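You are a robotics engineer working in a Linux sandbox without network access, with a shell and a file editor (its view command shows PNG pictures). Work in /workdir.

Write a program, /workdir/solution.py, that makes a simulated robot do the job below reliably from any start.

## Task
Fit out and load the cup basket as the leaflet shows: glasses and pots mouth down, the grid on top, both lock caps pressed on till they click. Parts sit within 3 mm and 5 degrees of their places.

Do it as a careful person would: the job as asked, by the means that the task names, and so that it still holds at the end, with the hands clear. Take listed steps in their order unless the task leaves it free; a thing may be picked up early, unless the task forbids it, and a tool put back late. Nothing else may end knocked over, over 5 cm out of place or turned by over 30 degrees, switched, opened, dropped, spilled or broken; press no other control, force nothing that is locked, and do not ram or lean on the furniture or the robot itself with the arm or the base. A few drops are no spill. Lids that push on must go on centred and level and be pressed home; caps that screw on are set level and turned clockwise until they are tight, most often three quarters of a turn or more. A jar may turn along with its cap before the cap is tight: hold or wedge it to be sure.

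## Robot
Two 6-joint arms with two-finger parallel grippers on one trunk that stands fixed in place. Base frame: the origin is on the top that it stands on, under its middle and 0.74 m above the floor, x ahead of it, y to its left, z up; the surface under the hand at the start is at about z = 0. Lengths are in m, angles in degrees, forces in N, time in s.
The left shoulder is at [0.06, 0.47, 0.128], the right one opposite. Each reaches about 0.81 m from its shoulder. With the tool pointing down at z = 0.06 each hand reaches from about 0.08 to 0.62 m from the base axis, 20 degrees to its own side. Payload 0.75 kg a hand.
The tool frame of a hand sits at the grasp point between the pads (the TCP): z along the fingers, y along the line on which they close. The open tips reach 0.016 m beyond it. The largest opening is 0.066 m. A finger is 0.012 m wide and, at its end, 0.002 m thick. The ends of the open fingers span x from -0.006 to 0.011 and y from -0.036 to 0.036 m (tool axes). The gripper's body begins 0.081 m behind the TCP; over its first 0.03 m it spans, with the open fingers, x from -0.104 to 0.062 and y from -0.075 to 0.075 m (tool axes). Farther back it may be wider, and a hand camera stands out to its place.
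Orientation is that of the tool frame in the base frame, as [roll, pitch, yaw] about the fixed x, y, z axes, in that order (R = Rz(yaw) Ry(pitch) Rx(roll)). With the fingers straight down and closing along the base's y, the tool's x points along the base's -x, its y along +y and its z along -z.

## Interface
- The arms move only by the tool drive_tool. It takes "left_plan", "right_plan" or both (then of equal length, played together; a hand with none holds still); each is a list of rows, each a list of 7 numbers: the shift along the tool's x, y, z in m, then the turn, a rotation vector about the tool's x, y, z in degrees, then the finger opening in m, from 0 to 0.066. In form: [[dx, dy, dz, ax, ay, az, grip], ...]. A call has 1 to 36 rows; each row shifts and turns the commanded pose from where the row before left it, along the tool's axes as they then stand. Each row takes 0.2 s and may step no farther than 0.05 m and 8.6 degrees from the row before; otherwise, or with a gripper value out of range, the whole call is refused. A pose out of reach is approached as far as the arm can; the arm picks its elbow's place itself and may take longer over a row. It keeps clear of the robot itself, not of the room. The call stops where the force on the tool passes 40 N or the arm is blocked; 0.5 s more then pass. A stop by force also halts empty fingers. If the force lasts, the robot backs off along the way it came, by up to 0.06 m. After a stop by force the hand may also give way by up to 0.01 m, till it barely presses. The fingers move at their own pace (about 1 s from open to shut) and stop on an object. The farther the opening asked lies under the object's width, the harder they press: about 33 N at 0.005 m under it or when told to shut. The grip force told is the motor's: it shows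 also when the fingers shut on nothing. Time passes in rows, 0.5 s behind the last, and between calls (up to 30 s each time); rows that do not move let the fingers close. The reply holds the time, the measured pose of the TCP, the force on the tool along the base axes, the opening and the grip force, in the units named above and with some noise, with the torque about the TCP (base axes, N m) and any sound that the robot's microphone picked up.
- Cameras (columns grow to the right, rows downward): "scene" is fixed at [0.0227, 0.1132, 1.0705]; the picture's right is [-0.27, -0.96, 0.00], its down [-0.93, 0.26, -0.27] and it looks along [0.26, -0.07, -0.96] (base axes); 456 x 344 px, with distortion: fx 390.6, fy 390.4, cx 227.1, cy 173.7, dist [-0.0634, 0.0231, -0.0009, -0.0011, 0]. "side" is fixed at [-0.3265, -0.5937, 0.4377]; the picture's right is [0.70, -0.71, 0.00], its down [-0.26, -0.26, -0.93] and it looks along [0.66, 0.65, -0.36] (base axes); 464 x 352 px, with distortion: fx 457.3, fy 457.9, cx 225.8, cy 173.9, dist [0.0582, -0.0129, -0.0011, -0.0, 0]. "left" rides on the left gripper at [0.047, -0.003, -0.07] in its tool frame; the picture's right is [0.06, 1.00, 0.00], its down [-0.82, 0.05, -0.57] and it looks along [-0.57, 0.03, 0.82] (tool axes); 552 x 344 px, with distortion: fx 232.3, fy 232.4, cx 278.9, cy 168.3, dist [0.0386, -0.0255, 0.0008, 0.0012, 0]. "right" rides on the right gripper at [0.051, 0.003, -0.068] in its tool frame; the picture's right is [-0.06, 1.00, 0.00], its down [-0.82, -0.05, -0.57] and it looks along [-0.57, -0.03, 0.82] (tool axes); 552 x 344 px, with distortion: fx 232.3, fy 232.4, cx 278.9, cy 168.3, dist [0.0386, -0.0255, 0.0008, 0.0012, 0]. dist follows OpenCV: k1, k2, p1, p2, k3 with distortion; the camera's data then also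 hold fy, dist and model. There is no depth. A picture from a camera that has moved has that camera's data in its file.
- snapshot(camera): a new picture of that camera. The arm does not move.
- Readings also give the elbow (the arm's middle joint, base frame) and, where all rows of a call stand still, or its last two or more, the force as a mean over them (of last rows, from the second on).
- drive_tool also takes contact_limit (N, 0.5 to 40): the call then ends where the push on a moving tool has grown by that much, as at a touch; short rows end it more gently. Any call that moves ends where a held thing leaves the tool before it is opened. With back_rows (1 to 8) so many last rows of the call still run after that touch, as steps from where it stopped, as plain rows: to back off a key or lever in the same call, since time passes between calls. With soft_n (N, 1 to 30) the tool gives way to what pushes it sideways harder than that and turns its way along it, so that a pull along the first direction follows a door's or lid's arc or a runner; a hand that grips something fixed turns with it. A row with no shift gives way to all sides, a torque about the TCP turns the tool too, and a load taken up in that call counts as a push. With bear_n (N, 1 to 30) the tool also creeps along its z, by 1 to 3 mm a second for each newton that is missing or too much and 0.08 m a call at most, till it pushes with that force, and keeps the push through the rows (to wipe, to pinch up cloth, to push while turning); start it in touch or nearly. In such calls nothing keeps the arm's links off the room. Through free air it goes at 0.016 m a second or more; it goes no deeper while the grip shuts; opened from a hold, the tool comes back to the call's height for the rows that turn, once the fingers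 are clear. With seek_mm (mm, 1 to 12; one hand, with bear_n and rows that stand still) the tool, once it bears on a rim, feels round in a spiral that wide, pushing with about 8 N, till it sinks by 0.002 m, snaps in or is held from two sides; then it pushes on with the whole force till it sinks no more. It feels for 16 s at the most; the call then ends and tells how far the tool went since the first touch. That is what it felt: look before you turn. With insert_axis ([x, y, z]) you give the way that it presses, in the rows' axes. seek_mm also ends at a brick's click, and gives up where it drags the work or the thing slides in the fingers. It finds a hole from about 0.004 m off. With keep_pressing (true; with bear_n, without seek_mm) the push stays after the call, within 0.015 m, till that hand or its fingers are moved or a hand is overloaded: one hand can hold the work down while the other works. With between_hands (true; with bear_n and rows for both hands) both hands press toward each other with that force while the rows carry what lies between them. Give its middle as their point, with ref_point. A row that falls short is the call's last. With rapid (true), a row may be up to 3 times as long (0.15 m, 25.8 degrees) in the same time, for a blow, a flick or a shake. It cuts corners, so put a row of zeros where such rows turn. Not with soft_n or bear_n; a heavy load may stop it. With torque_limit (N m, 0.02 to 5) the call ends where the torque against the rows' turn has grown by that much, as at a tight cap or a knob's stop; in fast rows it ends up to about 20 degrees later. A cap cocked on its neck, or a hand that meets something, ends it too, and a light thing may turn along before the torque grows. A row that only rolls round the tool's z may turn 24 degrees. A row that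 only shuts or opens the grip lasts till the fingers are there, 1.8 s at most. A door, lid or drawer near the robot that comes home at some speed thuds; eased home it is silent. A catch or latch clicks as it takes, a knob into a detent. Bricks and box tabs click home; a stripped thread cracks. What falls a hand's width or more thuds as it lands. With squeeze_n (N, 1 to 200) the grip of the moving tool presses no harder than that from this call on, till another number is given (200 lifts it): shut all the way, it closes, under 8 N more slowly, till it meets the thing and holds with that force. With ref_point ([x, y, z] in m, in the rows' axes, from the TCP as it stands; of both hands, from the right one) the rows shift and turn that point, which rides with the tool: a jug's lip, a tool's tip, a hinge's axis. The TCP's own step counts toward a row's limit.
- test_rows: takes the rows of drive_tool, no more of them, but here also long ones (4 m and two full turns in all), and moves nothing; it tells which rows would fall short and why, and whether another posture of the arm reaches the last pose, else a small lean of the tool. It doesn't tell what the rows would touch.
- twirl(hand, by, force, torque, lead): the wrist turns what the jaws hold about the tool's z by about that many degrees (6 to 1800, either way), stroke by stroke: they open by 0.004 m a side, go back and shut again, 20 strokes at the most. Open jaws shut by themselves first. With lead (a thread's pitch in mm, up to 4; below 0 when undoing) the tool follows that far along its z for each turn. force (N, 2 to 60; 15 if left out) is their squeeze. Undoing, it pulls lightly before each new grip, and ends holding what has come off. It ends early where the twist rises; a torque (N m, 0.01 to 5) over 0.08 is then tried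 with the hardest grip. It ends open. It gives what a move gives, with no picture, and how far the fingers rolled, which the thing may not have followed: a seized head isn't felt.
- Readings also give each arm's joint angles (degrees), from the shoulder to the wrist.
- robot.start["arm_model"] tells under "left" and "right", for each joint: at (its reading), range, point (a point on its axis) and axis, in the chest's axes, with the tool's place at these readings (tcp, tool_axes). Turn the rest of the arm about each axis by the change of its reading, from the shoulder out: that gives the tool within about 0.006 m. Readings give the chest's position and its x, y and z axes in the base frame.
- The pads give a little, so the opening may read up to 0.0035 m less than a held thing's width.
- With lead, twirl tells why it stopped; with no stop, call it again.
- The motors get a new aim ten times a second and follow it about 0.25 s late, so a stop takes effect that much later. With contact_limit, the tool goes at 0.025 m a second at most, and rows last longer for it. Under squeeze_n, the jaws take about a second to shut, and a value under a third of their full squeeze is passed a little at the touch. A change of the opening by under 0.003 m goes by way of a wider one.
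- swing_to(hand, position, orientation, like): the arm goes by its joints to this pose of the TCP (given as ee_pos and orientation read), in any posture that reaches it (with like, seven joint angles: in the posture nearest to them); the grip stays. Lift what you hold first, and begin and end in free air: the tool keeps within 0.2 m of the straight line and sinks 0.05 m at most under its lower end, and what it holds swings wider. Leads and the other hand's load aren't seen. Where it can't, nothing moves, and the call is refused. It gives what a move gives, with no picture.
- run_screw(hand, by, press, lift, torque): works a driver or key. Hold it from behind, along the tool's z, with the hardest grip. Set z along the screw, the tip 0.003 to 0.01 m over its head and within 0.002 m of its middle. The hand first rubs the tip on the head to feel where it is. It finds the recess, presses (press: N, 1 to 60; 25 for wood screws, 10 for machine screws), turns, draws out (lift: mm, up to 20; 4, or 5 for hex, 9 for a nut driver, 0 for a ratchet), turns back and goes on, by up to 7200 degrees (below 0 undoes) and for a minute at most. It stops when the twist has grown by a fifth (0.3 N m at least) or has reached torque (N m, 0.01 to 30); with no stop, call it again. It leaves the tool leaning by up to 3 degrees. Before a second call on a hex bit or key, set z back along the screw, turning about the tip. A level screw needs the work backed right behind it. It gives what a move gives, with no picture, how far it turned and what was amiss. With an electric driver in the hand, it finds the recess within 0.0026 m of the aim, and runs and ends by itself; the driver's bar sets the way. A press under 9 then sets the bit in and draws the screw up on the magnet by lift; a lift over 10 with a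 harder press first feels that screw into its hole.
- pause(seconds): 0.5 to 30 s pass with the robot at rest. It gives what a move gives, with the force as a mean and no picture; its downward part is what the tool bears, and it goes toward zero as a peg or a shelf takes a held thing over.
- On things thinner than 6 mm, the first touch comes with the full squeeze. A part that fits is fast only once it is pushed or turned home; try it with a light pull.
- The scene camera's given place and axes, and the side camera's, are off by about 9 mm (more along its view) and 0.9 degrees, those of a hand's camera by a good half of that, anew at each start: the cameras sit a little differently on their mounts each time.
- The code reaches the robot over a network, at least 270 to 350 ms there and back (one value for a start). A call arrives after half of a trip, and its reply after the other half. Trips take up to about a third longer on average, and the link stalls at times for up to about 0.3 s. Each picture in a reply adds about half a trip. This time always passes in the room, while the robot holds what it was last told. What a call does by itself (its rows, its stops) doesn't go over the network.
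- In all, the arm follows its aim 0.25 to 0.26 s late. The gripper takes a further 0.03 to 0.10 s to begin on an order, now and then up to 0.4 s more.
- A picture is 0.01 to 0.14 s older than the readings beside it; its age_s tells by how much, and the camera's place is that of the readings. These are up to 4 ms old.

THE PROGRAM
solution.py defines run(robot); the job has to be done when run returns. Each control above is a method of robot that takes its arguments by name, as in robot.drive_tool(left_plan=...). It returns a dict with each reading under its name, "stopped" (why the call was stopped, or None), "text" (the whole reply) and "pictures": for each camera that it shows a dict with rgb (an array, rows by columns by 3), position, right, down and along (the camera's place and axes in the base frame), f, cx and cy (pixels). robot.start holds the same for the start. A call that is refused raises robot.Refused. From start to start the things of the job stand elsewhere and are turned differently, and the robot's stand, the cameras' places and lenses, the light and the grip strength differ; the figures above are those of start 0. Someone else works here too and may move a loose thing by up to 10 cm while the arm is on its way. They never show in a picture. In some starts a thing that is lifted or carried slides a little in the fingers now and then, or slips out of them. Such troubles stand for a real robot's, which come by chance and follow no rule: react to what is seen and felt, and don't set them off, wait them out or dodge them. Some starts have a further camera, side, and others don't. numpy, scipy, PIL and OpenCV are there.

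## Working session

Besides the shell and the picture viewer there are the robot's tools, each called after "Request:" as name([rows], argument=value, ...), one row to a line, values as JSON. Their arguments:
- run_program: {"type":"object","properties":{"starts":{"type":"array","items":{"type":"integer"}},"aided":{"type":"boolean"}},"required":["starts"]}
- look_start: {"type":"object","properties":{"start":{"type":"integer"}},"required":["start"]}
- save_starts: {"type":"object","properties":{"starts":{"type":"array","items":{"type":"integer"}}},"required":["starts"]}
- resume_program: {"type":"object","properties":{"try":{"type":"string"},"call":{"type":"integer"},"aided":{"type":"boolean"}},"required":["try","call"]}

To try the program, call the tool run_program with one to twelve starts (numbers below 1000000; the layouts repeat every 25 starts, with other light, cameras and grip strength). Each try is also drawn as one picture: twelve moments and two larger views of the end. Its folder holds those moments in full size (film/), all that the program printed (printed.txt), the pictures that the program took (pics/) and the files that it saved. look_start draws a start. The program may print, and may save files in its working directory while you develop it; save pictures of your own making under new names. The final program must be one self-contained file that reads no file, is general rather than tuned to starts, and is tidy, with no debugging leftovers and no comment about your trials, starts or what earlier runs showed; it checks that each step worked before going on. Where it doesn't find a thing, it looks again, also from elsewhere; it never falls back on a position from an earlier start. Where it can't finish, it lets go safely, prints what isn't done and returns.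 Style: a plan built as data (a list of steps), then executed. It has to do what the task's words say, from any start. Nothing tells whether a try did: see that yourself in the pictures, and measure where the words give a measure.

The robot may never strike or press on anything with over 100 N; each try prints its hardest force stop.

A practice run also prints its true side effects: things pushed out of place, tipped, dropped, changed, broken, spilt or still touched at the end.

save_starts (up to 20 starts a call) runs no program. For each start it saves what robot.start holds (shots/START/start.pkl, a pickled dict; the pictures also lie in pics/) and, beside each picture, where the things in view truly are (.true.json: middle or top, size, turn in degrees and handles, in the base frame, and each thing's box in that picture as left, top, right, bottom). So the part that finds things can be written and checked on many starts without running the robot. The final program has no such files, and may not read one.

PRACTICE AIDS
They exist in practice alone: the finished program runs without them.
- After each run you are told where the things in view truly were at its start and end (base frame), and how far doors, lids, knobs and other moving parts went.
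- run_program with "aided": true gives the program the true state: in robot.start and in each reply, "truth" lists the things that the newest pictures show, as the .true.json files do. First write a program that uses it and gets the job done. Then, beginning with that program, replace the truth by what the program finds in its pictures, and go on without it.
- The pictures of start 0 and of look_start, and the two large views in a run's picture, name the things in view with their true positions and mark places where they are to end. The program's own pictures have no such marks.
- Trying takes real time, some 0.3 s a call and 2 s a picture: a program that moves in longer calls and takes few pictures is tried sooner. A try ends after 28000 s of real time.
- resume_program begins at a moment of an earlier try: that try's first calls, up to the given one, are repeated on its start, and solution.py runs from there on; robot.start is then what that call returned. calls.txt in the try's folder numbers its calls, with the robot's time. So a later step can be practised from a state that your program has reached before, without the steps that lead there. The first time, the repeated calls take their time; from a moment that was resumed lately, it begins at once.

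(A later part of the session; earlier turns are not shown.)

```bash
cd /workdir && cat src/a_geometry.py src/b_shapes.py
```

```text
"""Fit out and load the cup basket as its leaflet shows.

Every part has an edge model that is fitted to the pictures. The arms first calibrate
themselves on the basket. Each step of PLAN then finds a part, picks it up, measures how it
sits in the fingers, sets it in its place and checks it there.

Lengths are in mm. A pose is a 4 x 4 matrix; a twist is a shift (mm) and a turn (mrad).
"""
import contextlib
import copy
import functools
import itertools
from collections import namedtuple

import cv2
import numpy as np
from scipy.optimize import least_squares
from scipy.spatial.transform import Rotation

cv2.setNumThreads(1)


class Trouble(Exception):
    """Something did not go as planned; the step has to be looked at anew."""


# ---------------------------------------------------------------- poses

norm = np.linalg.norm
inv = np.linalg.inv
X, Y, Z = np.eye(3)


def pose(rotation, position=(0, 0, 0)):
    result = np.eye(4)
    result[:3, :3] = rotation
    result[:3, 3] = position
    return result


def shift(x=0.0, y=0.0, z=0.0):
    return pose(np.eye(3), (x, y, z))


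def spin(vector):
    """The rotation matrix of a rotation vector in radians."""
    return cv2.Rodrigues(np.asarray(vector, float))[0]


def turn(axis, degrees):
    return pose(spin(axis * np.radians(degrees)))


def from_twist(twist):
    return pose(spin(twist[3:] / 1000), twist[:3])


def to_twist(frame):
    return np.r_[frame[:3, 3], 1000 * Rotation.from_matrix(frame[:3, :3]).as_rotvec()]


def carry(frame, points):
    return np.asarray(points) @ frame[:3, :3].T + frame[:3, 3]


def bearing(vector):
    return np.degrees(np.arctan2(vector[1], vector[0]))


def wrapped(degrees, period=360):
    return (degrees + period / 2) % period - period / 2


def tilt(frame):
    return np.degrees(np.arccos(np.clip(frame[2, 2], -1, 1)))


def upright(frame):
    return tilt(frame) < 30


def apart(first, second):
    """How far two poses lie apart, seen from above."""
    return norm(first[:2, 3] - second[:2, 3])


def levelled(frame, z):
    return shift(frame[0, 3], frame[1, 3], z) @ turn(Z, bearing(frame[:, 0]))


def swivelled(frame, degrees):
    """The pose turned about the vertical through its own origin."""
    return pose(spin(Z * np.radians(degrees)) @ frame[:3, :3], frame[:3, 3])


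def lattice(*axes):
    return np.array(list(itertools.product(*axes)), float)


# ---------------------------------------------------------------- shapes
# An edge table has a row per point: place, tangent, and the way out of the body.

TABLE, RACK_TOP = 2.0, 7.0
FLOOR, CUP_SEAT, RIM, POST_TOP, PIN_TOP, PIN_X, GRID_PLATE = 5.0, 5.5, 41.6, 73.5, 92.0, 113.0, 6.0


def line(start, end, outward, spacing):
    start, end = np.array(start, float), np.array(end, float)
    length = norm(end - start)
    count = max(1, round(length / spacing))
    points = start + (np.arange(count)[:, None] + 0.5) / count * (end - start)
    return np.c_[points, np.tile(np.r_[(end - start) / length, outward], (count, 1))]


def border(corners, z, spacing, hole=False):
    """The edges of a level face whose corners run anticlockwise."""
    corners = [np.array([x, y, z]) for x, y in corners]
    return np.vstack([line(a, b, np.cross(b - a, -Z if hole else Z) / norm(b - a), spacing)
                      for a, b in zip(corners, corners[1:] + corners[:1])])


def oblong(half_x, half_y, x=0.0, y=0.0):
    return [(x + i * half_x, y + j * half_y) for i, j in ((1, 1), (-1, 1), (-1, -1), (1, -1))]


def ring(radius, z, count, x=0.0, hole=False):
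    angles = np.arange(count) * 2 * np.pi / count
    radial = np.c_[np.cos(angles), np.sin(angles), np.zeros(count)]
    return np.c_[radius * radial + (x, 0, z), np.cross(Z, radial), -radial if hole else radial]


def mesh(columns, rows, length, width, half_x, half_y, z):
    centres = lattice(((np.arange(columns) + 0.5) / columns - 0.5) * length,
                      ((np.arange(rows) + 0.5) / rows - 0.5) * width)
    return np.vstack([border(oblong(half_x, half_y, x, y), z, 20, hole=True) for x, y in centres])


def mirrored(boxes, axis):
    """The boxes (low corner, high corner) together with their mirror images."""
    boxes = np.array(boxes, float)
    return np.sort(np.concatenate([boxes, boxes * (1 - 2 * axis)]), axis=1)


# How a part is handled: the places for the pads, its width there, the opening to come with, how
# high over its place it may first touch, and how far off (x, y) it may be at that height.
Grip = namedtuple('Grip', 'points width opening entry play')


class Shape:
    """A kind of thing, with its origin under its middle.

    `outline` is its edge table as seen from above, `boxes` are the room it takes up, `turns` are
    the turns about its axis that leave it the same, `fallen` are the poses in which it may rest
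    after a fall, and `rim` is the shape without its holes.
    """
    turns = (0, 180)
    fallen = []

    def __init__(self, name, boxes, colour=None, outline=None, grip=None):
        self.name, self.colour, self.outline, self.grip = name, colour, outline, grip
        self.boxes = np.array(boxes, float)
        self.height = self.boxes[:, 1, 2].max()
        spacing = 12 if self.height < 100 else 25
        self.cloud = np.vstack([
            lattice(*[np.linspace(a, b, 1 + int(np.ceil((b - a - 4) / spacing))) for a, b in zip(*box)])
            for box in self.boxes])
        self.corners = np.vstack([lattice(*box.T) for box in self.boxes])
        self.radius = norm(self.cloud[:, :2], axis=1).max()
        self.rim = self

    def edges(self, eye):
        """The edges that show from a point given in the shape's frame."""
        return self.outline

    def width_at(self, point):
        return self.grip.width


class Divider(Shape):
    """An upright plate with a grip tab and two half slots, open upward or downward."""

    def __init__(self, name, colour, half, slot, slots_up):
        def notch(z, way):
            return [(slot + way * x, z + way * depth)
                    for x, depth in ((-4.6, 0), (-2.6, 3), (-2.6, 16), (2.6, 16), (2.6, 3), (4.6, 0))]

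        corners = [(half, 0), (half, 32)]
        corners = (corners + notch(32, -1) if slots_up else notch(0, 1) + corners) + [(18, 32), (14, 46)]
        corners += [(-x, z) for x, z in reversed(corners)]
        self.profile = border(corners, 0, 3.5)[:, [0, 2, 1, 3, 5, 4, 6, 8, 7]]
        top = np.vstack([border(oblong((half - 18) / 2, 2, side * (half + 18) / 2), 32, 4) for side in (1, -1)])
        super().__init__(name, [((-half, -2, 0), (half, 2, 32)), ((-16, -2, 32), (16, 2, 46))],
                         colour, top, grip=Grip([(0, 0, 34)], 4, 20, 37, (0.6, 1.5)))

    def edges(self, eye):
        """A face seen at a grazing angle shows no colour, so it counts as turned away."""
        found = []
        for face in (Y, -Y):
            rows = self.profile + np.r_[2 * face, 0, 0, 0, face]
            sight = eye - rows[:, :3]
            facing = sight @ face > 0.2 * norm(sight, axis=1)
            found.append(rows[facing != ((sight * self.profile[:, 6:]).sum(1) > 0)])
        return np.vstack(found)


class Perforated(Shape):
    """A thing with a mesh of holes that lie `pitch` apart."""

    def __init__(self, name, boxes, colour, outline, holes, pitch, thickness, grip):
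        super().__init__(name, boxes, colour, outline, grip)
        self.pitch, self.thickness, self.holes = pitch, thickness, []
        self.rim = copy.copy(self)
        self.holes = holes

    def edges(self, eye):
        """Where a side faces the eye, its lower edge bounds the colour."""
        rows = np.vstack([self.outline, *self.holes])
        rows[((eye - rows[:, :3]) * rows[:, 6:]).sum(1) > 0, 2] -= self.thickness
        return rows


class Round(Shape):
    """A body with a profile of (radius, height) pairs.

    The outer `fade` mm of its sides show no colour. At the ring `crease`, its top stands out from its side.
    A `bore` of that radius shows dark in its underside.
    """
    turns = tuple(range(0, 360, 15))

    def __init__(self, name, colour, profile, fade, grip, crease=None, bore=None):
        self.profile, self.fade, self.crease, self.bore = profile, fade, crease, bore
        foot, head, height = profile[0][0], profile[1][0], profile[-1][1]
        half = (foot + head) / 2
        super().__init__(name, [((-half, -half, 0), (half, half, height))], colour, ring(*profile[-2], 48), grip)
        self.cloud = np.vstack([ring(r, z, 16)[:, :3] for r, z in np.linspace((foot, 0), (head, height), 4)])
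        self.radius = foot
        taper = np.arctan2(foot - head, profile[1][1])
        lying = shift(-height / 2, 0, foot * np.cos(taper)) @ turn(Y, 90 + np.degrees(taper))
        self.fallen = [turn(Z, degrees) @ lying for degrees in self.turns]
        if height < 2 * foot:
            self.fallen.append(shift(z=height) @ turn(Y, 180))

    def width_at(self, point):
        radii, heights = zip(*self.profile)
        return 2 * np.interp(point[2], heights, radii) + 0.5

    def edges(self, eye):
        found, facing_below = [], eye[2] < 0
        for (foot, low), (head, high) in zip(self.profile, self.profile[1:]):
            slope = (foot - head) / (high - low)
            rows = ring(foot, low, 48)
            facing = ((eye - rows[:, :3]) * (rows[:, 6:] + slope * Z)).sum(1) > 0
            rows[:, 8] = slope if low else -1
            found.append(rows[facing != facing_below])
            facing_below = facing
            cosine = (foot - slope * (eye[2] - low)) / max(norm(eye[:2]), 1e-6)
            for side in (1, -1) if abs(cosine) < 0.7 and not low else ():
                radial = spin(Z * (np.arctan2(eye[1], eye[0]) + side * np.arccos(cosine)))[:, 0]
                ends = (foot - self.fade) * radial, (head - self.fade) * radial + high * Z
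                found.append(line(*ends, radial, foot / 6))
        if self.crease:
            rows = ring(*self.crease, 48)
            found.append(rows[((eye - rows[:, :3]) * rows[:, 6:]).sum(1) > 0])
        if self.bore and eye[2] < -0.35 * norm(eye):
            found.append(ring(self.bore, 0, 32, hole=True))
        top = ring(*self.profile[-1], 48)
        top[:, 8] = 1
        return np.vstack(found + [top[facing_below != (eye[2] > self.height)]])


def finger_shape(opening):
    """The outlines of the fingers as the hand's camera sees them, in the tool frame."""
    strokes = (((-2.4, 0.25, 13), (-21.6, 5.62, -40), -Y), ((9.05, 3.03, 13), (18, 22.94, -32), X),
               ((6.1, -0.05, 15.65), (-0.9, -0.09, 15.56), -Y))
    one = np.vstack([line(a, b, outward, 2) for a, b, outward in strokes])
    one[:, 1] += opening / 2
    return Shape('fingers', [((0, 0, 900), (4, 4, 904))], 'dark', np.vstack([one, one * np.tile((1, -1, 1), 3)]))


@functools.lru_cache(maxsize=None)
def hand_shape(opening):
    """The room that a hand takes up, in the tool frame."""
    finger = np.array([((-4, 0, 8), (11, 5, 16)), ((-7, 0, 0), (12, 9, 8)), ((-12, 1, -15), (15, 15, 0)),
                       ((-27, 3, -81), (28, 26, -15))]) + Y * opening / 2
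    body = [((30, -18, -111), (62, 18, -64)), ((-45, -75, -150), (45, 75, -81)),
            ((-110, -32, -170), (0, 32, -81)), ((-40, -45, -240), (40, 45, -150))]
    return Shape('hand', np.concatenate([mirrored(finger, Y), body]))


def grid_shape(name, z, under=()):
    """The grid with its underside at that height, on top of some boxes."""
    top = z + GRID_PLATE
    boxes = [((-x, -y, z), (x, y, top)) for x, y in ((102, 88), (113, 58), (124, 28))]
    corners = [(124, -25), (124, 25), (102, 88), (-102, 88), (-124, 25), (-124, -25), (-102, -88), (102, -88)]
    holes = [mesh(14, 12, 188, 160, 4.47, 4.47, top)] + [ring(4.6, top, 16, x, True) for x in (PIN_X, -PIN_X)]
    return Perforated(name, [*boxes, ((-30, -7, z), (30, 7, z + 33)), *under], 'blue', border(corners, top, 4),
                      holes, (188 / 14, 160 / 12), GRID_PLATE, Grip([(0, 0, z + 17)], 14, 36, 19, (1, 1)))


BASKET = Perforated(
    'basket',
    np.concatenate([mirrored([((-104, 94, 0), (104, 98, RIM))], Y),
                    mirrored([((100, -98, 0), (104, 98, RIM)), ((103, -22, 0), (122, 22, POST_TOP)),
                              ((PIN_X - 4, -4, POST_TOP), (PIN_X + 4, 4, PIN_TOP))], X)]),
    'pale',
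    np.vstack([border(oblong(104, 98), RIM, 5), border(oblong(100, 94), RIM, 5, hole=True)]
              + [border(oblong(9.5, 22, x), POST_TOP, 4) for x in (112.5, -112.5)]),
    [mesh(18, 16, 200, 188, 3.3, 3.6, FLOOR)], (200 / 18, 188 / 16), 0,
    Grip([(PIN_X, 0, 58)], 44, 62, 10, (2, 2)))
GRID = grid_shape('grid', 0)
COVERED_BASKET = grid_shape('covered basket', POST_TOP, BASKET.boxes)
LONG_DIVIDER = Divider('long divider', 'blue', 99, 34, slots_up=True)
CROSS_DIVIDER = Divider('cross divider', 'yellow', 93, 32, slots_up=False)
CREAM_POT = Round('cream pot', 'grey', ((24, 0), (18.9, 54.5), (17.8, 57), (15.3, 58.1)), 0.1,
                  Grip([(0, 0, 43), (0, 0, 47)], 40.5, 58, 46, (1, 1)), crease=(18.65, 56.4), bore=22)
SAUCE_POT = Round('sauce pot', 'grey', ((24, 0), (19, 53.2), (18.2, 55.2), (16.2, 56)), 0.35,
                  Grip([(0, 0, 43), (0, 0, 47)], 40.5, 58, 46, (1, 1)), crease=(18.9, 54.3), bore=22)
GLASS = Round('shot glass', 'green', ((24.1, 0), (17.15, 60.1), (16.75, 61.1), (15.75, 61.5)), 0.35,
              Grip([(0, 0, 46), (0, 0, 52)], 38.5, 58, 46, (1, 1)), crease=(17.25, 59.8))
CAP = Round('lock cap', 'red', ((10.9, 0), (10.9, 11.7), (9.1, 17.9)), 0.0,
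            Grip([(0, 0, 11)], 21.5, 40, 13, (0.7, 0.7)), bore=3.7)
LEAFLET = Shape('leaflet', [((-10, -218, 0), (-6, 218, 330))], 'paper',
                np.vstack([line((0, -210, 0), (0, 210, 0), -Z, 5)]
                          + [line(210 * side, 210 * side + 200 * Z, side, 5) for side in (Y, -Y)]))
LEAFLET_LEAN = 30
RACK = Shape('rack', [((-68, -22, -5), (68, 22, 14))])
MAST = Shape('mast', [((-50, -50, 0), (50, 50, 50)), ((-50, -30, 50), (30, 30, 400))])
ARM_BASE = Shape('arm base', [((-100, -95, 0), (95, 95, 20)), ((-60, -60, 20), (60, 60, 170))])
POTS = (CREAM_POT, SAUCE_POT)
CUPS = (*POTS, GLASS)
DIVIDERS = (LONG_DIVIDER, CROSS_DIVIDER)
STOCK = {GRID: 1, LONG_DIVIDER: 2, CROSS_DIVIDER: 2, GLASS: 3, CREAM_POT: 3, SAUCE_POT: 3, CAP: 2}


class Thing:
    """A shape at a pose. Pictures bore out `support` of its edge points, which is the share `quality`."""

    def __init__(self, shape, frame, quality=1.0, support=0):
        self.shape, self.frame, self.quality, self.support = shape, frame, quality, support

    @property
    def middle(self):
        return carry(self.frame, self.shape.height / 2 * Z)
```

```bash
cd /workdir && cat src/f_bench.py; cat dev/t10.py dev/build.py; tail -5 runs/052_start182/calls.txt; ls runs/052_start182
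```

```text
# ---------------------------------------------------------------- the work place

# Heading, dip and distance of the views of the basket on which an arm calibrates itself.
CALIBRATION_VIEWS = ((55, 54, 320), (20, 38, 280), (25, 62, 260), (55, 70, 240), (88, 62, 280), (88, 38, 300),
                     (50, 38, 250), (55, 46, 340))
# Dip of the views into the basket, and how far aside of the line from the shoulder.
BASKET_VIEWS = ((62, 0), (46, -25), (60, 40))
BASKET_SLACK = (1.5, 1.5, 1.5, 5, 5, 5)
SURVEY_SPOTS = [(x, y) for x in (430, 300, 170, 560, 60) for y in (-340, -150, 0, 150, 340)]
POT_TOP = np.vstack([ring(radius, 56.5, 24)[:, :3] for radius in (3, 6, 9, 12, 14.5)])
POT_SIDE = np.vstack([ring(23.5 - 0.09 * z, z, 24)[np.r_[-4:5], :3] for z in (10, 20, 30, 40, 48)])


def resting_slack(frame):
    """How far the pose of a part that rests on the table may be off."""
    return np.array((3, 3, 2, 7, 7, 20) if abs(frame[2, 2]) > 0.5 else (2, 3, 3, 80, 7, 0.01))


def same_pose(first, second, millimetres):
    return apart(first, second) < millimetres and abs(bearing((inv(first) @ second)[:, 0])) < millimetres / 2


def overlaps(thing, others):
    if isinstance(thing.shape, Round):
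        return clearance(others, thing.middle[None]) < 0.4 * thing.shape.radius
    return clearance(others, cloud_of([thing])) < 9


def whiteness(shot, frame):
    """Over 0 for a cream pot, which is evenly bright and warm in tone; under 0 for a steel one; nan for neither."""
    side = carry(turn(Z, bearing(carry(inv(frame), shot.eye))), POT_SIDE)
    patches = [shot.project(carry(frame, points)) for points in (POT_TOP if upright(frame) else side, side)]
    if min(shot.shows(pixels).mean() for pixels in patches) < 0.5:
        return np.nan
    top, side = (sample(shot.rgb, pixels[shot.shows(pixels)]) + 1 for pixels in patches)
    colour = np.median(top, axis=0) / np.median(top, axis=0).mean()
    if np.ptp(colour) > 0.2:
        return np.nan
    white = np.percentile(shot.channel('grey')[shot.blocked == 0], 99)
    dim, bright, shade = np.log(np.r_[np.percentile(top.mean(1), (25, 75)), np.percentile(side.mean(1), 25)] / white)
    return 3.6 + 9.4 * dim + 4.8 * shade - 1.84 * np.log(bright - dim + 0.02) + 53.5 * (colour[0] - colour[2])


def bore_agrees(shot, frame):
    """Whether a cap's bore shows as a dark spot, or does not, as that pose would have it."""
    eye = carry(inv(frame), shot.eye)
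    scale = shot.picture['f'] / norm(eye)
    spots = shot.project(Thing(CAP, frame).middle) + scale * lattice(range(-8, 9), range(-8, 9))[:, None]
    inner, outer = (sample(shot.channel(CAP.colour), spots + scale * ring(radius, 0, 12)[:, :2])
                    for radius in (1.5, 6.5))
    if np.any(inner.mean(1) < 0.87 * outer.min(1) - 2):
        return eye[2] < -0.3 * norm(eye)
    return eye[2] > -0.8 * norm(eye) or not shot.shows(spots).all()


def identify(shots, shape, frame, covers, strictness=1.0):
    """The part that the pictures show at about that pose; None if they show none. Either pot stands for both."""
    if shape in POTS:
        scores = [whiteness(shot, frame) for shot in shots]
        if np.isnan(scores).all():
            return None
        shape = CREAM_POT if np.nansum(scores) > 0 else SAUCE_POT
    if shape is CAP and not all(bore_agrees(shot, frame) for shot in shots):
        return None
    if isinstance(shape, Round):
        thing = fit(shots, shape, frame, resting_slack(frame), covers)
        thing.quality *= presence(shots, thing, covers) * (thing.support / 80 / len(shots)) ** 0.25
        return thing if thing.quality > strictness * (0.28 if upright(frame) else 0.36) else None
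    thing = fit(shots, shape, best_of(shots, shape, nudged(frame, 12, 6, 1.2)), resting_slack(frame), covers)
    return thing if thing.quality > 0.65 else None


class Bench:
    """What is known of the work place, and how the arms get about in it and look at it."""

    def __init__(self, robot):
        self.robot = robot
        self.arms = []
        self.arms += [Arm(robot, name, self.arms) for name in ('left', 'right')]
        self.fixed = [Thing(MAST, shift())] + [Thing(ARM_BASE, shift(*arm.shoulder[:2])) for arm in self.arms]
        self.basket = self.leaflet = None
        self.scene_error = shift()
        self.rack = []
        self.loose = []
        self.fitted = {}
        self.last_fall = None
        self.album = []
        self.vain_surveys = 0

    @property
    def upset(self):
        """Whether parts may have fallen over."""
        return self.last_fall is not None or self.vain_surveys > 0

    def other(self, arm):
        return self.arms[arm is self.arms[0]]

    def contents(self, frame=None):
        """The parts in the basket, if it stood at that pose. A fitted grid belongs to the basket's own shape."""
        frame = self.basket.frame if frame is None else frame
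        return [Thing(part.shape, frame @ part.frame) for part in self.fitted.values() if part.shape is not GRID]

    def standing(self, but=None):
        things = self.fixed + self.rack + self.loose
        if self.basket:
            things += [self.leaflet, self.basket] + self.contents()
        return [thing for thing in things if thing is not but]

    def around(self, arm):
        """Everything but the arm's own hand and load."""
        other = self.other(arm)
        return self.standing() + other.bulk(other.tool)

    def go(self, arm, tool):
        if not arm.aim_known:
            arm.resync()
        tools = route(arm, tool, cloud_of(self.around(arm)))
        arm.trim *= 0.85 ** len(tools)
        arm.follow(tools)

    def rest(self, arm):
        tool = pose(DOWN, arm.shoulder + (270 if arm.load else 220, -40 * arm.side, 100))
        if apart(tool, arm.tool) > 30:
            self.go(arm, tool)

    def aim_camera(self, arm, target, distance, dip, heading=None):
        self.go(arm, viewpoint(arm, np.array(target, float), distance, dip, self.around(arm), heading))

    def overview(self):
        for arm in self.arms:
            self.rest(arm)
        shot = Shot(self.robot.snapshot(camera='scene')['pictures']['scene'])
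        shot.frame = self.scene_error @ shot.frame
        return shot

    # ------------------------------------------------------------ the basket

    def basket_guesses(self, shot, covers, tips):
        """The basket's known pose, then the results of a search with the camera tipped by these mrad."""
        shape, told, known, options = self.basket.shape, shot.frame, levelled(self.basket.frame, TABLE), []
        yield known
        for about_x, about_y in lattice(tips, tips):
            shot.frame = pose(spin((about_x / 1000, about_y / 1000, 0)) @ told[:3, :3], told[:3, 3])
            score, frame = sweep(shot, shape, known, 140, range(-40, 41, 2))[0]
            options.append((score, told @ inv(shot.frame) @ frame))
        shot.frame = told
        slack = np.r_[6, 6, 3, 8, 8, 20] + max(tips) * np.r_[0.1, 0.1, 0.1, 0.5, 0.5, 0.2]
        for _, frame in sorted(options, key=lambda option: -option[0])[:4]:
            yield fit([shot], shape.rim, frame, slack, covers, spans=(6, 4, 3, 2)).frame

    def sight_basket(self, shot, covers=(), tips=(0, -20, 20)):
        """The basket's pose in a picture that shows much of it, or None."""
        shape, best = self.basket.shape, (0, None)
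        for guess in self.basket_guesses(shot, covers, tips):
            things = [*covers, *self.contents(guess)]
            basket = track_mesh(shot, shape, guess, things)
            rim = fit([shot], shape.rim, basket.frame, [0.01] * 6, things, spans=(1.5,))
            if min(rim.quality, basket.quality) > 0.55:
                best = max(best, (rim.quality * basket.support, basket.frame), key=lambda option: option[0])
            if min(rim.quality, basket.quality + 0.1) > 0.78:
                break
        return best[1]

    def basket_views(self):
        """Pictures from the empty hands, from one place after another, each with the basket's pose in it."""
        target = carry(self.basket.frame, 40 * Z)
        for (dip, aside), arm in itertools.product(BASKET_VIEWS, [arm for arm in self.arms if arm.load is None]):
            self.rest(self.other(arm))
            self.aim_camera(arm, target, 330, dip, bearing(target - arm.shoulder) + aside * arm.side if aside else None)
            shot = arm.snap()
            frame = self.sight_basket(shot, self.loose)
            if frame is not None:
                yield shot, frame

    def find_basket(self):
        for _, frame in self.basket_views():
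            self.basket.frame = levelled(frame, TABLE)
            return
        raise Trouble('the basket is not found')

    def far_look(self, arm, parts):
        """A picture from the other hand, and the basket's pose in it or None."""
        far = self.other(arm).snap()
        far.covers = self.loose + arm.bulk(arm.tool)[:1]
        seen = self.sight_basket(far, parts)
        if seen is not None and not same_pose(seen, self.basket.frame, 10):
            raise Trouble('the basket has been moved')
        return far, seen

    def look(self, arm, parts):
        """Pictures of the basket from this hand and, if it makes the basket out, from the other.

        From close by, one mesh looks like the next, so it is the other hand that tells where the basket is.
        """
        near = arm.snap()
        near.covers = self.loose
        if any(part.shape is GRID for part in parts):
            return [near]
        far, seen = self.far_look(arm, parts)
        guesses = nudged(self.basket.frame if seen is None else seen, 4, 4, 1)
        self.basket.frame = best_of([near], self.basket.shape, guesses, [*parts, *self.contents()], lead=3)
        if seen is None:
            return [near]
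        far.frame = self.basket.frame @ inv(seen) @ far.frame
        return [near, far]

    def look_from(self, arm, tool):
        """The grid hides the basket from the hand that brings it, so that hand first looks from the same pose."""
        self.go(arm, tool)
        shots = self.look(arm, [])[:1]
        basket = fit(shots, BASKET, self.basket.frame, BASKET_SLACK, self.contents(), spans=(5, 4, 3, 2, 1.5))
        if basket.quality < 0.6:
            raise Trouble('the basket is not made out')
        self.basket.frame = basket.frame

    def measure(self, shots, shape, guesses, slack, pivot=(0, 0, 0)):
        """Measure a part, and the basket with it, in the pictures of a look; the likeliest guess comes first."""
        near, basket, covers = shots[0], self.basket.frame, [self.basket] + self.contents()

        def basket_at(values):
            return twisted(basket, values[:6])

        def refined(frame):
            def part_at(values):
                return twisted(frame, values[6:], pivot)

            sightings = [(near, self.basket.shape, basket_at, covers[1:] + [Thing(shape, frame)]),
                         (near, shape, part_at, covers)]
            sightings += [(far, shape.rim, lambda values: basket @ inv(basket_at(values)) @ part_at(values), covers)
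                          for far in shots[1:]]
            values, found, visible = adjust(sightings, np.r_[BASKET_SLACK, slack], (5, 4, 3, 2, 1.5))
            if len(shots) == 1 and found[0] < 0.5 * visible[0] - 10:
                raise Trouble('the basket is not made out')
            return Thing(shape, part_at(values), found[1:].sum() / max(visible[1:].sum(), 20)), basket_at(values)

        likely, searched = refined(guesses[0]), refined(best_of(shots, shape, guesses, covers))
        part, self.basket.frame = searched if searched[0].quality > likely[0].quality + 0.06 else likely
        for far in shots[1:]:
            far.frame = self.basket.frame @ inv(basket) @ far.frame
        return part

    # ------------------------------------------------------------ calibration

    def calibrate(self):
        """Find the basket and the leaflet, and by them how the hands and their cameras truly sit."""
        scene = self.overview()
        for arm in self.arms:
            arm.fit_mount([self.robot.start['pictures'][arm.name], arm.snap().picture])
        leaflet = sweep(scene, LEAFLET, shift(510, 0, 0) @ turn(Y, LEAFLET_LEAN), 180)[0][1]
        frame = sweep(scene, BASKET, shift(340, 0, TABLE), 220, range(0, 180, 2))[0][1]
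        self.leaflet = Thing(LEAFLET, leaflet)
        self.basket = Thing(BASKET, swivelled(frame, 180 * (frame[:2, 1].sum() < 0)))
        shots = []
        for arm in self.arms:
            shots += self.calibrate_arm(arm)
        self.align_arms()
        for arm, joints, shot in shots:
            shot.frame = arm.forward(joints + arm.offsets) @ arm.mount
        shots = [shot for _, _, shot in shots]
        slides = [shift(x, y) @ leaflet for x, y in np.vstack([(0, 0), lattice(range(-60, 61, 3), range(-60, 61, 3))])]
        self.leaflet.frame = best_of(shots, LEAFLET, slides, [self.basket])
        self.scene_error = self.leaflet.frame @ inv(leaflet) @ self.scene_error

    def calibrate_arm(self, arm):
        views, shots = [], []
        for heading, dip, distance in CALIBRATION_VIEWS * 3:
            self.aim_camera(arm, carry(self.basket.frame, 20 * Z), distance, dip, -arm.side * heading)
            shot = arm.snap()
            frame = self.sight_basket(shot, tips=(0, -20, 20) if views else (0, -45, 45, -90, 90))
            if frame is None:
                continue
            shots.append((arm, arm.joints, shot))
            views.append((arm.joints, inv(arm.tool) @ frame))
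            while True:
                self.basket.frame, misfit = arm.fit_offsets(views, levelled(frame, TABLE))
                if misfit < 1.5 or len(views) == 1:
                    break
                del views[0]
            if len(views) == len(CALIBRATION_VIEWS):
                return shots
        raise Trouble(f'the {arm.name} arm could not be calibrated')

    def align_arms(self):
        """Make the hands agree on where the basket is; mostly it is the waist joints that read off."""
        frames = [self.sight_basket(arm.snap()) for arm in self.arms]
        if any(frame is None for frame in frames):
            raise Trouble('the basket is not made out')
        effects = [np.r_[np.cross(Z, frame[:3, 3] - arm.shoulder)[:2], 1000] for arm, frame in zip(self.arms, frames)]
        slopes = np.c_[effects[0], -effects[1]]
        difference = np.r_[(frames[1] - frames[0])[:2, 3], to_twist(inv(frames[0]) @ frames[1])[5]]
        angles = np.linalg.lstsq(slopes, difference, rcond=None)[0]
        rest = (difference - slopes @ angles) * (1, 1, 0)
        if norm(rest) > 25:
            raise Trouble('the hands disagree on the basket')
        for arm, angle in zip(self.arms, angles):
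            arm.offsets[0] += angle
            arm.displace(arm.side * rest / 2)
        slide = shift(*effects[0][:2] * angles[0] + rest[:2] / 2)
        self.basket.frame = slide @ swivelled(frames[0], np.degrees(angles[0]))

    # ------------------------------------------------------------ loose parts

    def missing(self):
        known = self.loose + list(self.fitted.values()) + [arm.load for arm in self.arms if arm.load]
        return [shape for shape, count in STOCK.items() if sum(thing.shape is shape for thing in known) < count]

    def in_the_open(self, shot, shape, frame):
        """Whether a part could be there, and the picture would show nearly all of it."""
        place = abs((inv(self.basket.frame) @ frame)[:3, 3])
        on_grid = np.all(place[:2] < (124, 90)) and not overlaps(Thing(shape, frame), self.contents())
        if not (on_grid if place[2] > POST_TOP else np.any(place[:2] > (104, 98))):
            return False
        points = carry(frame, shape.outline[::3, :3] if upright(frame) else shape.cloud)
        screens = self.fixed + [self.leaflet] + ([] if upright(frame) else [self.basket] + self.contents())
        shown = shot.shows(shot.project(points)) & ~hidden(shot.eye, points, screens)
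        grids = [thing for thing in self.loose if thing.shape is GRID and shape is LONG_DIVIDER]
        at_hand = abs(frame[1, 3]) < 400 if self.last_fall is None else apart(frame, self.last_fall) < 330
        at_hand |= upright(frame) and abs(frame[1, 3]) < 520
        off_grid = clearance(grids, carry(frame, [(0, 0, 0)])) > 10
        return shown.mean() > (0.6 if shape is GRID else 0.85) and frame[0, 3] > -40 and at_hand and off_grid

    def stances(self, shape):
        """The poses in which a round part is looked for."""
        lost = self.upset and any(kind in self.missing() for kind in (POTS if shape in POTS else [shape]))
        levels = (0, POST_TOP + GRID_PLATE) if lost and self.basket.shape is COVERED_BASKET else (0,)
        return [shift(z=level) @ stance for level in levels for stance in [shift()] + shape.fallen * lost]

    def hints(self, shots, shape, spot, span, strictness=1.0):
        """The poses around a spot at which the pictures hint at a part, best first."""
        if isinstance(shape, Round):
            frames = scan(shots, shape, self.stances(shape), spot, span, strictness)
        else:
            guess = shift(*spot, RACK_TOP if shape in DIVIDERS else TABLE)
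            peaks = sweep(shots[0], shape, guess, span, range(0, 180, 2), 4 * STOCK[shape])
            frames = [frame for score, frame in peaks if score > 0.2]
        return (frame for frame in frames if any(self.in_the_open(shot, shape, frame) for shot in shots))

    def sighted(self, shots, spot, shapes, span=200, strictness=1.0):
        """The parts of these shapes that the pictures show around the spot."""
        options, found = [], []
        for shape in dict.fromkeys(SAUCE_POT if shape in POTS else shape for shape in shapes):
            views = shots if isinstance(shape, Round) else shots[:1]
            options += [identify(views, shape, frame, [self.basket] + self.contents(), strictness)
                        for frame in itertools.islice(self.hints(views, shape, spot, span, strictness), span * 3 // 10)]
        for thing in sorted(filter(None, options), key=lambda thing: -thing.quality):
            if not overlaps(thing, found):
                found.append(thing)
        return found

    def enter(self, found):
        """Add parts to the loose ones. Where that makes too many of a kind, the least certain ones go."""
        standing = [thing for thing in found if upright(thing.frame)]
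        known, self.loose = standing + [thing for thing in self.loose if not overlaps(thing, standing)], []
        fallen = [thing for thing in found if not overlaps(thing, known)]
        for thing in sorted(known, key=lambda thing: -thing.quality) + fallen:
            if thing.shape in self.missing():
                self.loose.append(thing)
        slots = [Thing(RACK, thing.frame) for thing in found if thing.shape in DIVIDERS]
        self.rack = slots + [old for old in self.rack if all(apart(old.frame, slot.frame) > 15 for slot in slots)]

    def inspect(self, spot, shapes):
        """Look down on a spot of the table with the nearer hand, and also from aside if parts may have fallen."""
        arm, shots = self.arms[int(spot[1] < 0)], []
        if arm.load:
            arm = self.other(arm)
        if norm(self.other(arm).tool[:2, 3] - spot) < 330:
            self.rest(self.other(arm))
        aside = bearing(spot - arm.shoulder[:2]) + 35 * arm.side
        for dip, heading in ((80, None), (56, aside))[:1 + self.upset]:
            with contextlib.suppress(Trouble):
                self.aim_camera(arm, (*spot, 30), 330, dip, heading)
                shots.append(arm.snap())
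        if shots:
            self.album += shots
            self.enter(self.sighted(shots, spot, shapes))

    def pool(self):
        """A pot may match its surroundings so well that only many pictures together show it."""
        for spot in SURVEY_SPOTS:
            around = (*spot, 30) + lattice((-50, 0, 50), (-50, 0, 50), (0,))
            shots = sorted((shot for shot in self.album if shot.shows(shot.project(around)).mean() > 0.7),
                           key=lambda shot: norm(shot.eye[:2] - spot))
            if len(shots) > 3:
                self.enter(self.sighted(shots[:7], spot, POTS, span=90, strictness=0.42))

    def rummage(self):
        """Look for the missing cups in the basket, however they may have fallen into it."""
        shapes, shots = [shape for shape in CUPS if shape in self.missing()], []
        for shot, frame in self.basket_views() if shapes else ():
            shot.frame = self.basket.frame @ inv(frame) @ shot.frame
            shots.append(shot)
        for shape in shapes if len(shots) > 2 else ():
            things = [self.basket] + self.contents() + self.loose
            fits = [thing for thing in tumbled_fits(shots, shape, things)
                    if thing.quality > 0.22 and thing.middle[2] > 24 and clearance(things, thing.middle[None]) > 8]
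            self.loose += sorted(fits, key=lambda thing: thing.quality)[-1:]

    def seek_grid(self):
        """The grid, however it lies; None if it is not found."""
        hint = sweep(self.overview(), GRID, shift(300, 0, 40), 400, range(0, 180, 4), grain=2)[0][1]
        for (dip, aside), arm in itertools.product(BASKET_VIEWS, [arm for arm in self.arms if arm.load is None]):
            with contextlib.suppress(Trouble):
                self.rest(self.other(arm))
                self.aim_camera(arm, hint[:3, 3], 330, dip, bearing(hint[:3, 3] - arm.shoulder) + aside * arm.side)
                grid = propped_fit(arm.snap(), GRID, hint[:2, 3])
                if grid.quality > 0.75 and grid.support > 150:
                    return grid
        return None

    def survey(self):
        """Look for the parts that are not accounted for: first where the overview hints at one, then all over."""
        scene, self.album = self.overview(), []
        rounds = [shape for shape in STOCK if isinstance(shape, Round)]
        for shape in sorted(self.missing(), key=lambda shape: shape is LONG_DIVIDER):
            tried = []
            for frame in self.hints([scene], shape, (330, 0), 480):
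                if shape not in self.missing() or len(tried) == 3 * STOCK[shape]:
                    break
                hint = Thing(shape, frame)
                if all(norm((hint.middle - thing.middle)[:2]) > 25 for thing in self.loose + tried):
                    tried.append(hint)
                    kin = DIVIDERS if shape in DIVIDERS else [GRID] if shape is GRID else []
                    self.inspect(hint.middle[:2], [*kin, *rounds])
        for thing in [thing for thing in self.loose if thing.shape in DIVIDERS]:
            if set(DIVIDERS) & set(self.missing()):
                self.inspect(thing.frame[:2, 3], DIVIDERS)
        near_fall = [] if self.last_fall is None else list(self.last_fall[:2, 3] + ring(150, 0, 5)[:, :2])
        for spot in near_fall + SURVEY_SPOTS:
            if self.missing():
                self.inspect(spot, self.missing())
        if set(POTS) & set(self.missing()):
            self.pool()
        self.vain_surveys += bool(self.missing())


ATTEMPTS = 40
_init = Job.__init__
def _i(job, robot):
    robot.start.update({k: v for k, v in robot.pause(seconds=0.5).items()})
    robot.start['pictures'] = {n: robot.snapshot(camera=n)['pictures'][n] for n in ('left', 'right')}
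    _init(job, robot); job.fitted = {s: Thing(s.shape, place_of(s)) for s in PLAN[:13]}
Job.__init__ = _i
_cont = Bench.contents
Bench.contents = lambda s, f=None: _cont(s, f) if s.basket else []
_put = Job.put; _todo = [0.62, 0.72, 0.85, 1.0]
def _p(job, arm, place):
    if arm.load.shape is GRID and _todo:
        rng = np.random.default_rng(int(job.home[0] * 100) + len(_todo))
        tools = route(arm, job.basket.frame @ place @ shift(z=70) @ inv(arm.load.frame), cloud_of(job.around(arm)))
        d = np.array([apart(t, tools[-1]) for t in tools]); s = _todo.pop(0); want = (1 - s) * 480 * rng.uniform(.85, 1.15)
        arm.follow(tools[:int(np.argmax(d <= want + .1)) + 1])
        arm.creep(shift(z=-35) @ tools[-1] if s == 1 else arm.tool @ turn(Y, rng.uniform(-8, 8)))
        arm.grip(WIDE); log('DROP', carry(inv(job.basket.frame), arm.tool[:3, 3])); raise Trouble('test drop')
    _put(job, arm, place)
Job.put = _p
wrap(globals(), 'propped_fit', after=lambda r, sh, shape, spot: log('PROPPED', sh.n, spot, _xy(r.frame), '%.2f' % r.quality, r.support))
import glob,sys
s=''.join(open(f).read() for f in sorted(glob.glob('/workdir/src/*.py'))).rstrip()+'\n'
open('/workdir/dev/lib.py','w').write(s)
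for f in sys.argv[1:]: s+='\n\n'+open(f'/workdir/dev/{f}.py').read()
open('/workdir/solution.py','w').write(s)
393 779.1 s drive_tool
394 779.5 s snapshot
395 781.3 s drive_tool
396 781.7 s snapshot
397 785.8 s drive_tool
calls.txt
film
film.png
pics
printed.txt
solution.py
```

```bash
cd /workdir; ls dev | tr '\n' ' '; echo; ls shots | tr '\n' ' '; echo; cat dev/t4.py; cat dev/dbg.py; cat py dev/w.py dev/ed.py lg; grep -c . runs/052_start182/calls.txt; ls runs/052_start182/pics | tail -12
```

```text
an_servo.py bask.pkl bask.py build.py cal.pkl cal10.py capcal.py crop.py cupcal.py cupset.py dbg.py e1.py e2.py e3.py e4.py ed.py ex_head.py fing.py fit0.py g1.py g2.py g3.py g4.py g5.py geo0.py grid.py kid.py kid2.pkl kid2.py kid3.py kin0.py lib.py lint.py mounts.pkl p1.py p2.py p3.py pots.pkl pots.py pots2.pkl pots2.py pots3.pkl q1.py q10.py q2.py q3.py q4.py q5.py q6.py q7.py q8.py q9.py r1.pkl r1.py r10.py r2.py r3.py r4.py r5.py r6.py r6_0.pkl r6_1.pkl r7.py r8.py r9.py s1.py s10.pkl s2.py s3.py scan.py score.py show.py src_v1 src_v10 src_v2 src_v3 src_v4 src_v5 src_v6 src_v7 src_v8 src_v9 st.py t.py t1.py t10.py t2.py t3.py t4.py t5.py t6.py t7.py t8.py t9.py t_cal.py t_det.py t_mount.py t_relay.py t_servo.py t_v.py tmp.py tumb_100_1025.pkl tumb_100_337.pkl tumb_100_754.pkl tumb_100_863.pkl tumb_101_360.pkl tumb_101_681.pkl tumb_101_709.pkl tumb_101_745.pkl tumb_101_768.pkl tumb_102_318.pkl tumb_103_322.pkl tumb_103_615.pkl tumb_105_304.pkl tumb_105_622.pkl tumb_105_833.pkl tumb_105_939.pkl tumb_106_310.pkl tumb_106_591.pkl u.py up.pkl w.py 
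0 1 10 11 12 13 14 15 16 17 18 19 2 3 4 5 6 7 8 9 
_pick = Job.pick; _todo = [CREAM_POT, SAUCE_POT, GLASS, CAP]
def _p(job, move):
    _pick(job, move); a = move.arm; shape = move.thing.shape
    if shape in _todo and upright(move.thing.frame):
        _todo.remove(shape); rng = np.random.default_rng(int(job.home[0] * 100) + len(_todo))
        for k in range(20):
            d = rng.uniform(0, 6.3); T = shift(z=rng.uniform(10, 50) if shape in CUPS else 12) @ pose(spin(np.r_[np.cos(d), np.sin(d), 0] * .85) @ a.tool[:3, :3], a.tool[:3, 3])
            if a.reaches(T) and clearance(a.bulk(T), cloud_of(job.around(a))) > 15 and lowest(a.bulk(T)) > 12: job.go(a, T); break
        a.grip(WIDE); log('DROP', shape.name, a.tool[:3, 3]); raise Trouble('test drop ' + shape.name)
Job.pick = _p
import os, pickle, time, traceback
np.set_printoptions(precision=1, suppress=True, linewidth=200)
_L = open('log.txt', 'w'); _T = [0]; _SH = []; _FITS = []
def log(*a): print('%4.0f' % _T[0], *a, file=_L, flush=True)
def _xy(T): return np.r_[T[:3, 3], bearing(T[:, 0]), tilt(T)]
def wrap(cls, name, before=None, after=None):
    f = cls[name] if isinstance(cls, dict) else getattr(cls, name, None)
    if f is None: return
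    def g(*a, **k):
        if before: before(*a, **k)
        r = f(*a, **k)
        if after: after(r, *a, **k)
        return r
    if isinstance(cls, dict): cls[name] = g
    else: setattr(cls, name, g)
def _note(r, s, reply):
    _T[0] = reply.get('time', _T[0]); s.force = np.array(reply[s.name + '_force'])
    for l in reply.get('text', '').split('\n'):
        if s.name == 'left' and any(w in l for w in ('sound', 'click', 'thud', 'heard')): log('HEARD', l[:200])
    if reply.get('stopped'): log('STOP', s.name, reply['stopped'], _xy(s.tool), s.force, s.width)
wrap(Arm, 'note', after=_note)
def _shot(r, s, picture, frame=None):
    s.n = len(_SH); _SH.append({k: v for k, v in picture.items() if k != 'rgb'}); os.makedirs('sh', exist_ok=True)
    cv2.imwrite(f'sh/{s.n}.jpg', picture['rgb'][:, :, ::-1], [cv2.IMWRITE_JPEG_QUALITY, 97, cv2.IMWRITE_JPEG_SAMPLING_FACTOR, cv2.IMWRITE_JPEG_SAMPLING_FACTOR_444])
    _SH[-1]['frame'] = s.frame
wrap(Shot, '__init__', after=_shot)
wrap(Arm, 'snap', after=lambda r, s: _SH[r.n].update(arm=s.name, mount=s.mount, width=s.width, joints=s.joints))
def _ser(ts): return [(t.shape.name, t.frame.copy(), t.shape.boxes if t.shape.name == 'hand' else None) for t in ts]
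def _fit(r, sightings, slack, spans):
    who = [f.name for f in traceback.extract_stack()[:-1] if f.name not in ('g', '<listcomp>', '<genexpr>', '<lambda>', 'fit', 'measure', 'refined')][-1]
    nm = lambda s: s.name + '.rim' * (isinstance(s, Perforated) and not s.holes)
    _FITS.append(dict(who=who, t=_T[0], slack=slack, S=[(s.n, s.frame.copy(), _ser(list(s.covers) + list(c)), nm(shape), at(r[0] * 0), at(r[0]), a, b) for (s, shape, at, c), a, b in zip(sightings, r[1], r[2])]))
    if who == 'tumbled_fits': _FITS.pop(); return
    if who not in ('basket_guesses','identify') and not (who == 'track_mesh' and len(spans) == 2):
        log('    fit#%d' % (len(_FITS) - 1), who, ' '.join('%s[%d] %d/%d' % (x[3], x[0], x[6], x[7]) for x in _FITS[-1]['S']), r[0] if slack[0] > .01 else '')
wrap(globals(), 'adjust', after=_fit)
wrap(Trouble, '__init__', before=lambda s, m: log('TROUBLE', m))
wrap(Arm, 'settle', after=lambda r, s, tool, *a, **k: log('   settle', s.name, to_twist(inv(tool) @ s.tool), 'F', s.force))
wrap(Arm, 'grip', after=lambda r, s, o: log('   grip', s.name, o, '%.1f' % s.width, 'F', s.force))
wrap(Bench, 'go', before=lambda s, a, t: log('   go', a.name, t[:3, 3], np.degrees(a.inverse(t)).round()))
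wrap(Bench, 'calibrate', after=lambda r, s: log('CAL', [(1000 * a.offsets).round() for a in s.arms], _xy(s.basket.frame), 'leaflet', _xy(s.leaflet.frame), s.scene_error[:2, 3]))
wrap(Bench, 'survey', after=lambda r, s, *a: log('MAP', '; '.join('%s %s %.2f' % (t.shape.name, _xy(t.frame)[:4].round(), t.quality) for t in s.loose), 'missing', [m.name for m in s.missing()]))
wrap(Job, 'advance', before=lambda s, st: log('STEP', st.shape.name, st[1:], 'cpu %.0f' % time.process_time()))
wrap(Job, 'grasp', before=lambda s, m: log('  pick', m.arm.name, m.thing.shape.name, _xy(m.take.frame), 'lean %.0f' % (180 - tilt(m.take.tool)), 'at', carry(m.take.tool, PAD), 'cost %.1f' % m.cost))
wrap(Arm, 'creep', after=lambda r, s, *t, **k: log('     creep', s.name, to_twist(inv(t[-1] @ s.load.frame) @ s.tool @ s.load.frame) if s.load else to_twist(inv(t[-1]) @ s.tool), 'F', s.force, 'trim', 1000 * s.trim))
wrap(Job, 'slide_basket', before=lambda s, m: (log('SLIDE', (m.leave.frame - m.take.frame)[:2, 3]), print('slide', (m.leave.frame - m.take.frame)[:2, 3].round())))
wrap(Job, 'set_down', before=lambda s, a, f: log('RELAY', a.name, f[:3, 3]))
wrap(Arm, 'follow', after=lambda r, s, tools: len(tools) == 1 and traceback.extract_stack()[-3].name == 'press' and log('   press', to_twist(inv(tools[0]) @ s.tool), 'z %.1f' % s.tool[2, 3], 'F', s.force, 'w %.1f' % s.width))
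wrap(Job, 'miss', after=lambda r, s, a, p: log('  miss', r, 'F', a.force, 'pad', carry(inv(a.load.frame), PAD), 'w %.1f' % a.width))
wrap(globals(), 'sits_right', after=lambda r, st, f, n: log('  CHECK', st.shape.name, to_twist(inv(place_of(st)) @ f), r))
wrap(globals(), 'presence', after=lambda r, s, t, *c: traceback.extract_stack()[-3].name not in ('identify', 'refined') and log('    presence', t.shape.name, '%.2f' % r))
def _tumb(r, shots, shape, others):
    r = max([t for t in r if t.middle[2] > 24 and clearance(others, t.middle[None]) > 8], key=lambda t: t.quality, default=Thing(shape, shift(), 0))
    _FITS.append(dict(who='tumbled', shots=[(s.n, s.frame.copy()) for s in shots], shape=shape.name, others=_ser(others), frame=r.frame, q=r.quality))
    log('TUMBLED #%d' % (len(_FITS) - 1), shape.name, [s.n for s in shots], 'q %.2f' % r.quality, carry(inv(others[0].frame), r.middle), 'tilt %.0f' % tilt(r.frame))
wrap(globals(), 'tumbled_fits', after=_tumb)
_print = print
_ND = []
def print(*a, **k): _print(*a, **k) if k else None if str(a[0]).startswith('Not done') and (_ND.append(1) or len(_ND) > 1) else _print('%.0f' % _T[0], *[str(x)[:100] if i == 0 and str(x).startswith('Trouble') else x for i, x in enumerate(a)])
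_run = run
def run(robot):
    try: _run(robot)
    except Exception: log(traceback.format_exc()); print('' if 'Trouble' in traceback.format_exc()[-200:] else traceback.format_exc()[-350:])
    finally:
        pickle.dump((_SH, _FITS), open('fits.pkl', 'wb')); print('end t=%.0f cpu=%.0f shots=%d' % (_T[0], time.process_time(), len(_SH)))
#!/bin/bash
cd /workdir; PYTHONPATH=$PYTHONPATH:/workdir/dev OPENBLAS_NUM_THREADS=1 exec python3 "$@"
import sys,time;sys.path.insert(0,'/workdir/dev')
import os;os.environ['OPENBLAS_NUM_THREADS']='1'
from u import pickle,json,glob,mont,snaps,zoom,plot
from lib import *
np.set_printoptions(precision=2,suppress=True,linewidth=170)
def over(shot,things,k=1.5,flip=True,covers=(),text=True,im=None):
    im=im if im is not None else cv2.resize(shot.picture['rgb'],None,fx=k,fy=k,interpolation=cv2.INTER_CUBIC);L=[]
    for t in things:
        P=shot.visible_edges(t.shape,t.frame,covers);u,n=shot.trace(P,t.frame)
        if not len(P): continue
        o=shot.edge_offsets(t.shape.colour,u,n,1.5)
        for (x,y),e in zip(u,o): cv2.circle(im,(int((x+.5)*k*16-8),int((y+.5)*k*16-8)),10,(0,255,0) if abs(e)<.8 else (255,0,255),-1,cv2.LINE_AA,4)
        L.append((u.mean(0)*k,'%s %.2f'%(t.shape.name[:5],t.quality)))
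    if flip: im=im[::-1,::-1].copy()
    for c,s in L if text else (): cv2.putText(im,s,tuple(int(v) for v in (np.array(im.shape[1::-1])-c if flip else c)),0,.45,(255,255,0),1)
    return im
def xyy(T): return np.r_[T[:3,3],bearing(T[:,0]),tilt(T)]
def shots006(s,idx):
    st=pickle.load(open(f'shots/{s}/start.pkl','rb'));C=pickle.load(open('dev/cal.pkl','rb'))
    class R: start=st
    S=snaps(f'006_start{s}');out=[]
    for i in idx:
        A=Arm(R,S[i]['cam']);A.mount,A.offsets,b=C[s,A.name];A.note(S[i]['read']);sh=A.shot_of(S[i]);sh.basket=Thing(BASKET,b);sh.arm=A;out.append(sh)
    return out
import lib as _lib
SHAPES={v.name:v for k,v in vars(_lib).items() if isinstance(v,Shape)};SHAPES.update({k+'.rim':v.rim for k,v in list(SHAPES.items()) if hasattr(v,'rim')});SHAPES['rim']=BASKET.rim
def _things(L): return [Thing(Shape('hand',b) if b is not None else SHAPES[n],f) for n,f,b in L]
class Run:
    def __init__(s,name):
        s.d=glob.glob(f'runs/{name}')[-1] if '_' in name else name;s.SH,s.F=pickle.load(open(s.d+'/fits.pkl','rb'))
    def shot(s,n,frame=None,covers=()):
        m=s.SH[n];p=dict(m,rgb=cv2.imread(f'{s.d}/sh/{n}.jpg')[:,:,::-1].copy());sh=Shot(p,m['frame'] if frame is None else frame);sh.n=n
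        if 'mount' in m: sh.tool=sh.frame@inv(m['mount']);sh.block_fingers(sh.tool,m['width'])
        sh.covers=_things(covers);return sh
    def fit(s,i):
        "list of (shot with covers, shape, guess, frame)"
        return [(s.shot(*x[:3]),SHAPES[x[3]],x[4],x[5]) for x in s.F[i]['S']]
    def ims(s,i,k=1.4,guess=False):
        D={}
        for sh,shape,g,f in s.fit(i): D[sh.n]=over(sh,[Thing(shape,g if guess else f)],k,text=False,flip=False,im=D.get(sh.n))
        for n in D:
            D[n]=D[n][::-1,::-1].copy();cv2.putText(D[n],'%s #%d sh%d'%(s.d[5:],i,n),(4,16),0,.5,(255,255,0),1)
        return list(D.values())
import re
def bench(R,cls=None):
    L=open(R.d+'/log.txt').read();c=re.search(r'CAL.*\)\] \[(.*?)\] leaflet \[(.*?)\] \[(.*?)\]',L);b,l,e=[np.array(x.split(),float) for x in c.groups()]
    class Rb: start=pickle.load(open('shots/0/start.pkl','rb'))
    J=(cls or Job)(Rb);J.basket=Thing(BASKET,shift(*b[:3])@turn(Z,b[3]));J.leaflet=Thing(LEAFLET,shift(*l[:3])@turn(Y,30));J.scene_error=shift(*e);J.home=b[:2]
    m=re.search(r'\n *(\d+) MAP (.*) missing',L);J.map=[Thing(SHAPES[n.strip()],shift(*v[:3])@turn(Z,v[3])) for n,v in ((n,np.array(v.split(),float)) for n,v in re.findall(r'([a-z ]+) \[(.*?)\]',m[2]))];J.tmap=int(m[1])
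    return J
def sub(f,*pairs):
    import glob
    p=glob.glob(f'/workdir/src/{f}_*.py')[0] if len(f)==1 else f;s=open(p).read()
    for a,b in zip(pairs[::2],pairs[1::2]):
        if isinstance(a,tuple):
            assert s.count(a[0])==1,(s.count(a[0]),a[0]);i=s.index(a[0]);j=s.index(a[1],i+1);s=s[:i]+b+s[j:]
        else:
            assert s.count(a)==1,(s.count(a),a);s=s.replace(a,b)
    open(p,'w').write(s)
#!/bin/bash
# lg run t0 t1 [width] : condensed log between two times
awk -v a=$2 -v b=$3 '$1+0>=a && $1+0<=b' /workdir/runs/$1/log.txt | grep -v "track_mesh\|sight_basket\|detect\|creep" | cut -c1-${4:-175}
397
434_left.json
434_left.png
436_left.json
436_left.png
438_left.json
438_left.png
440_left.json
440_left.png
442_left.json
442_left.png
444_left.json
444_left.png
```

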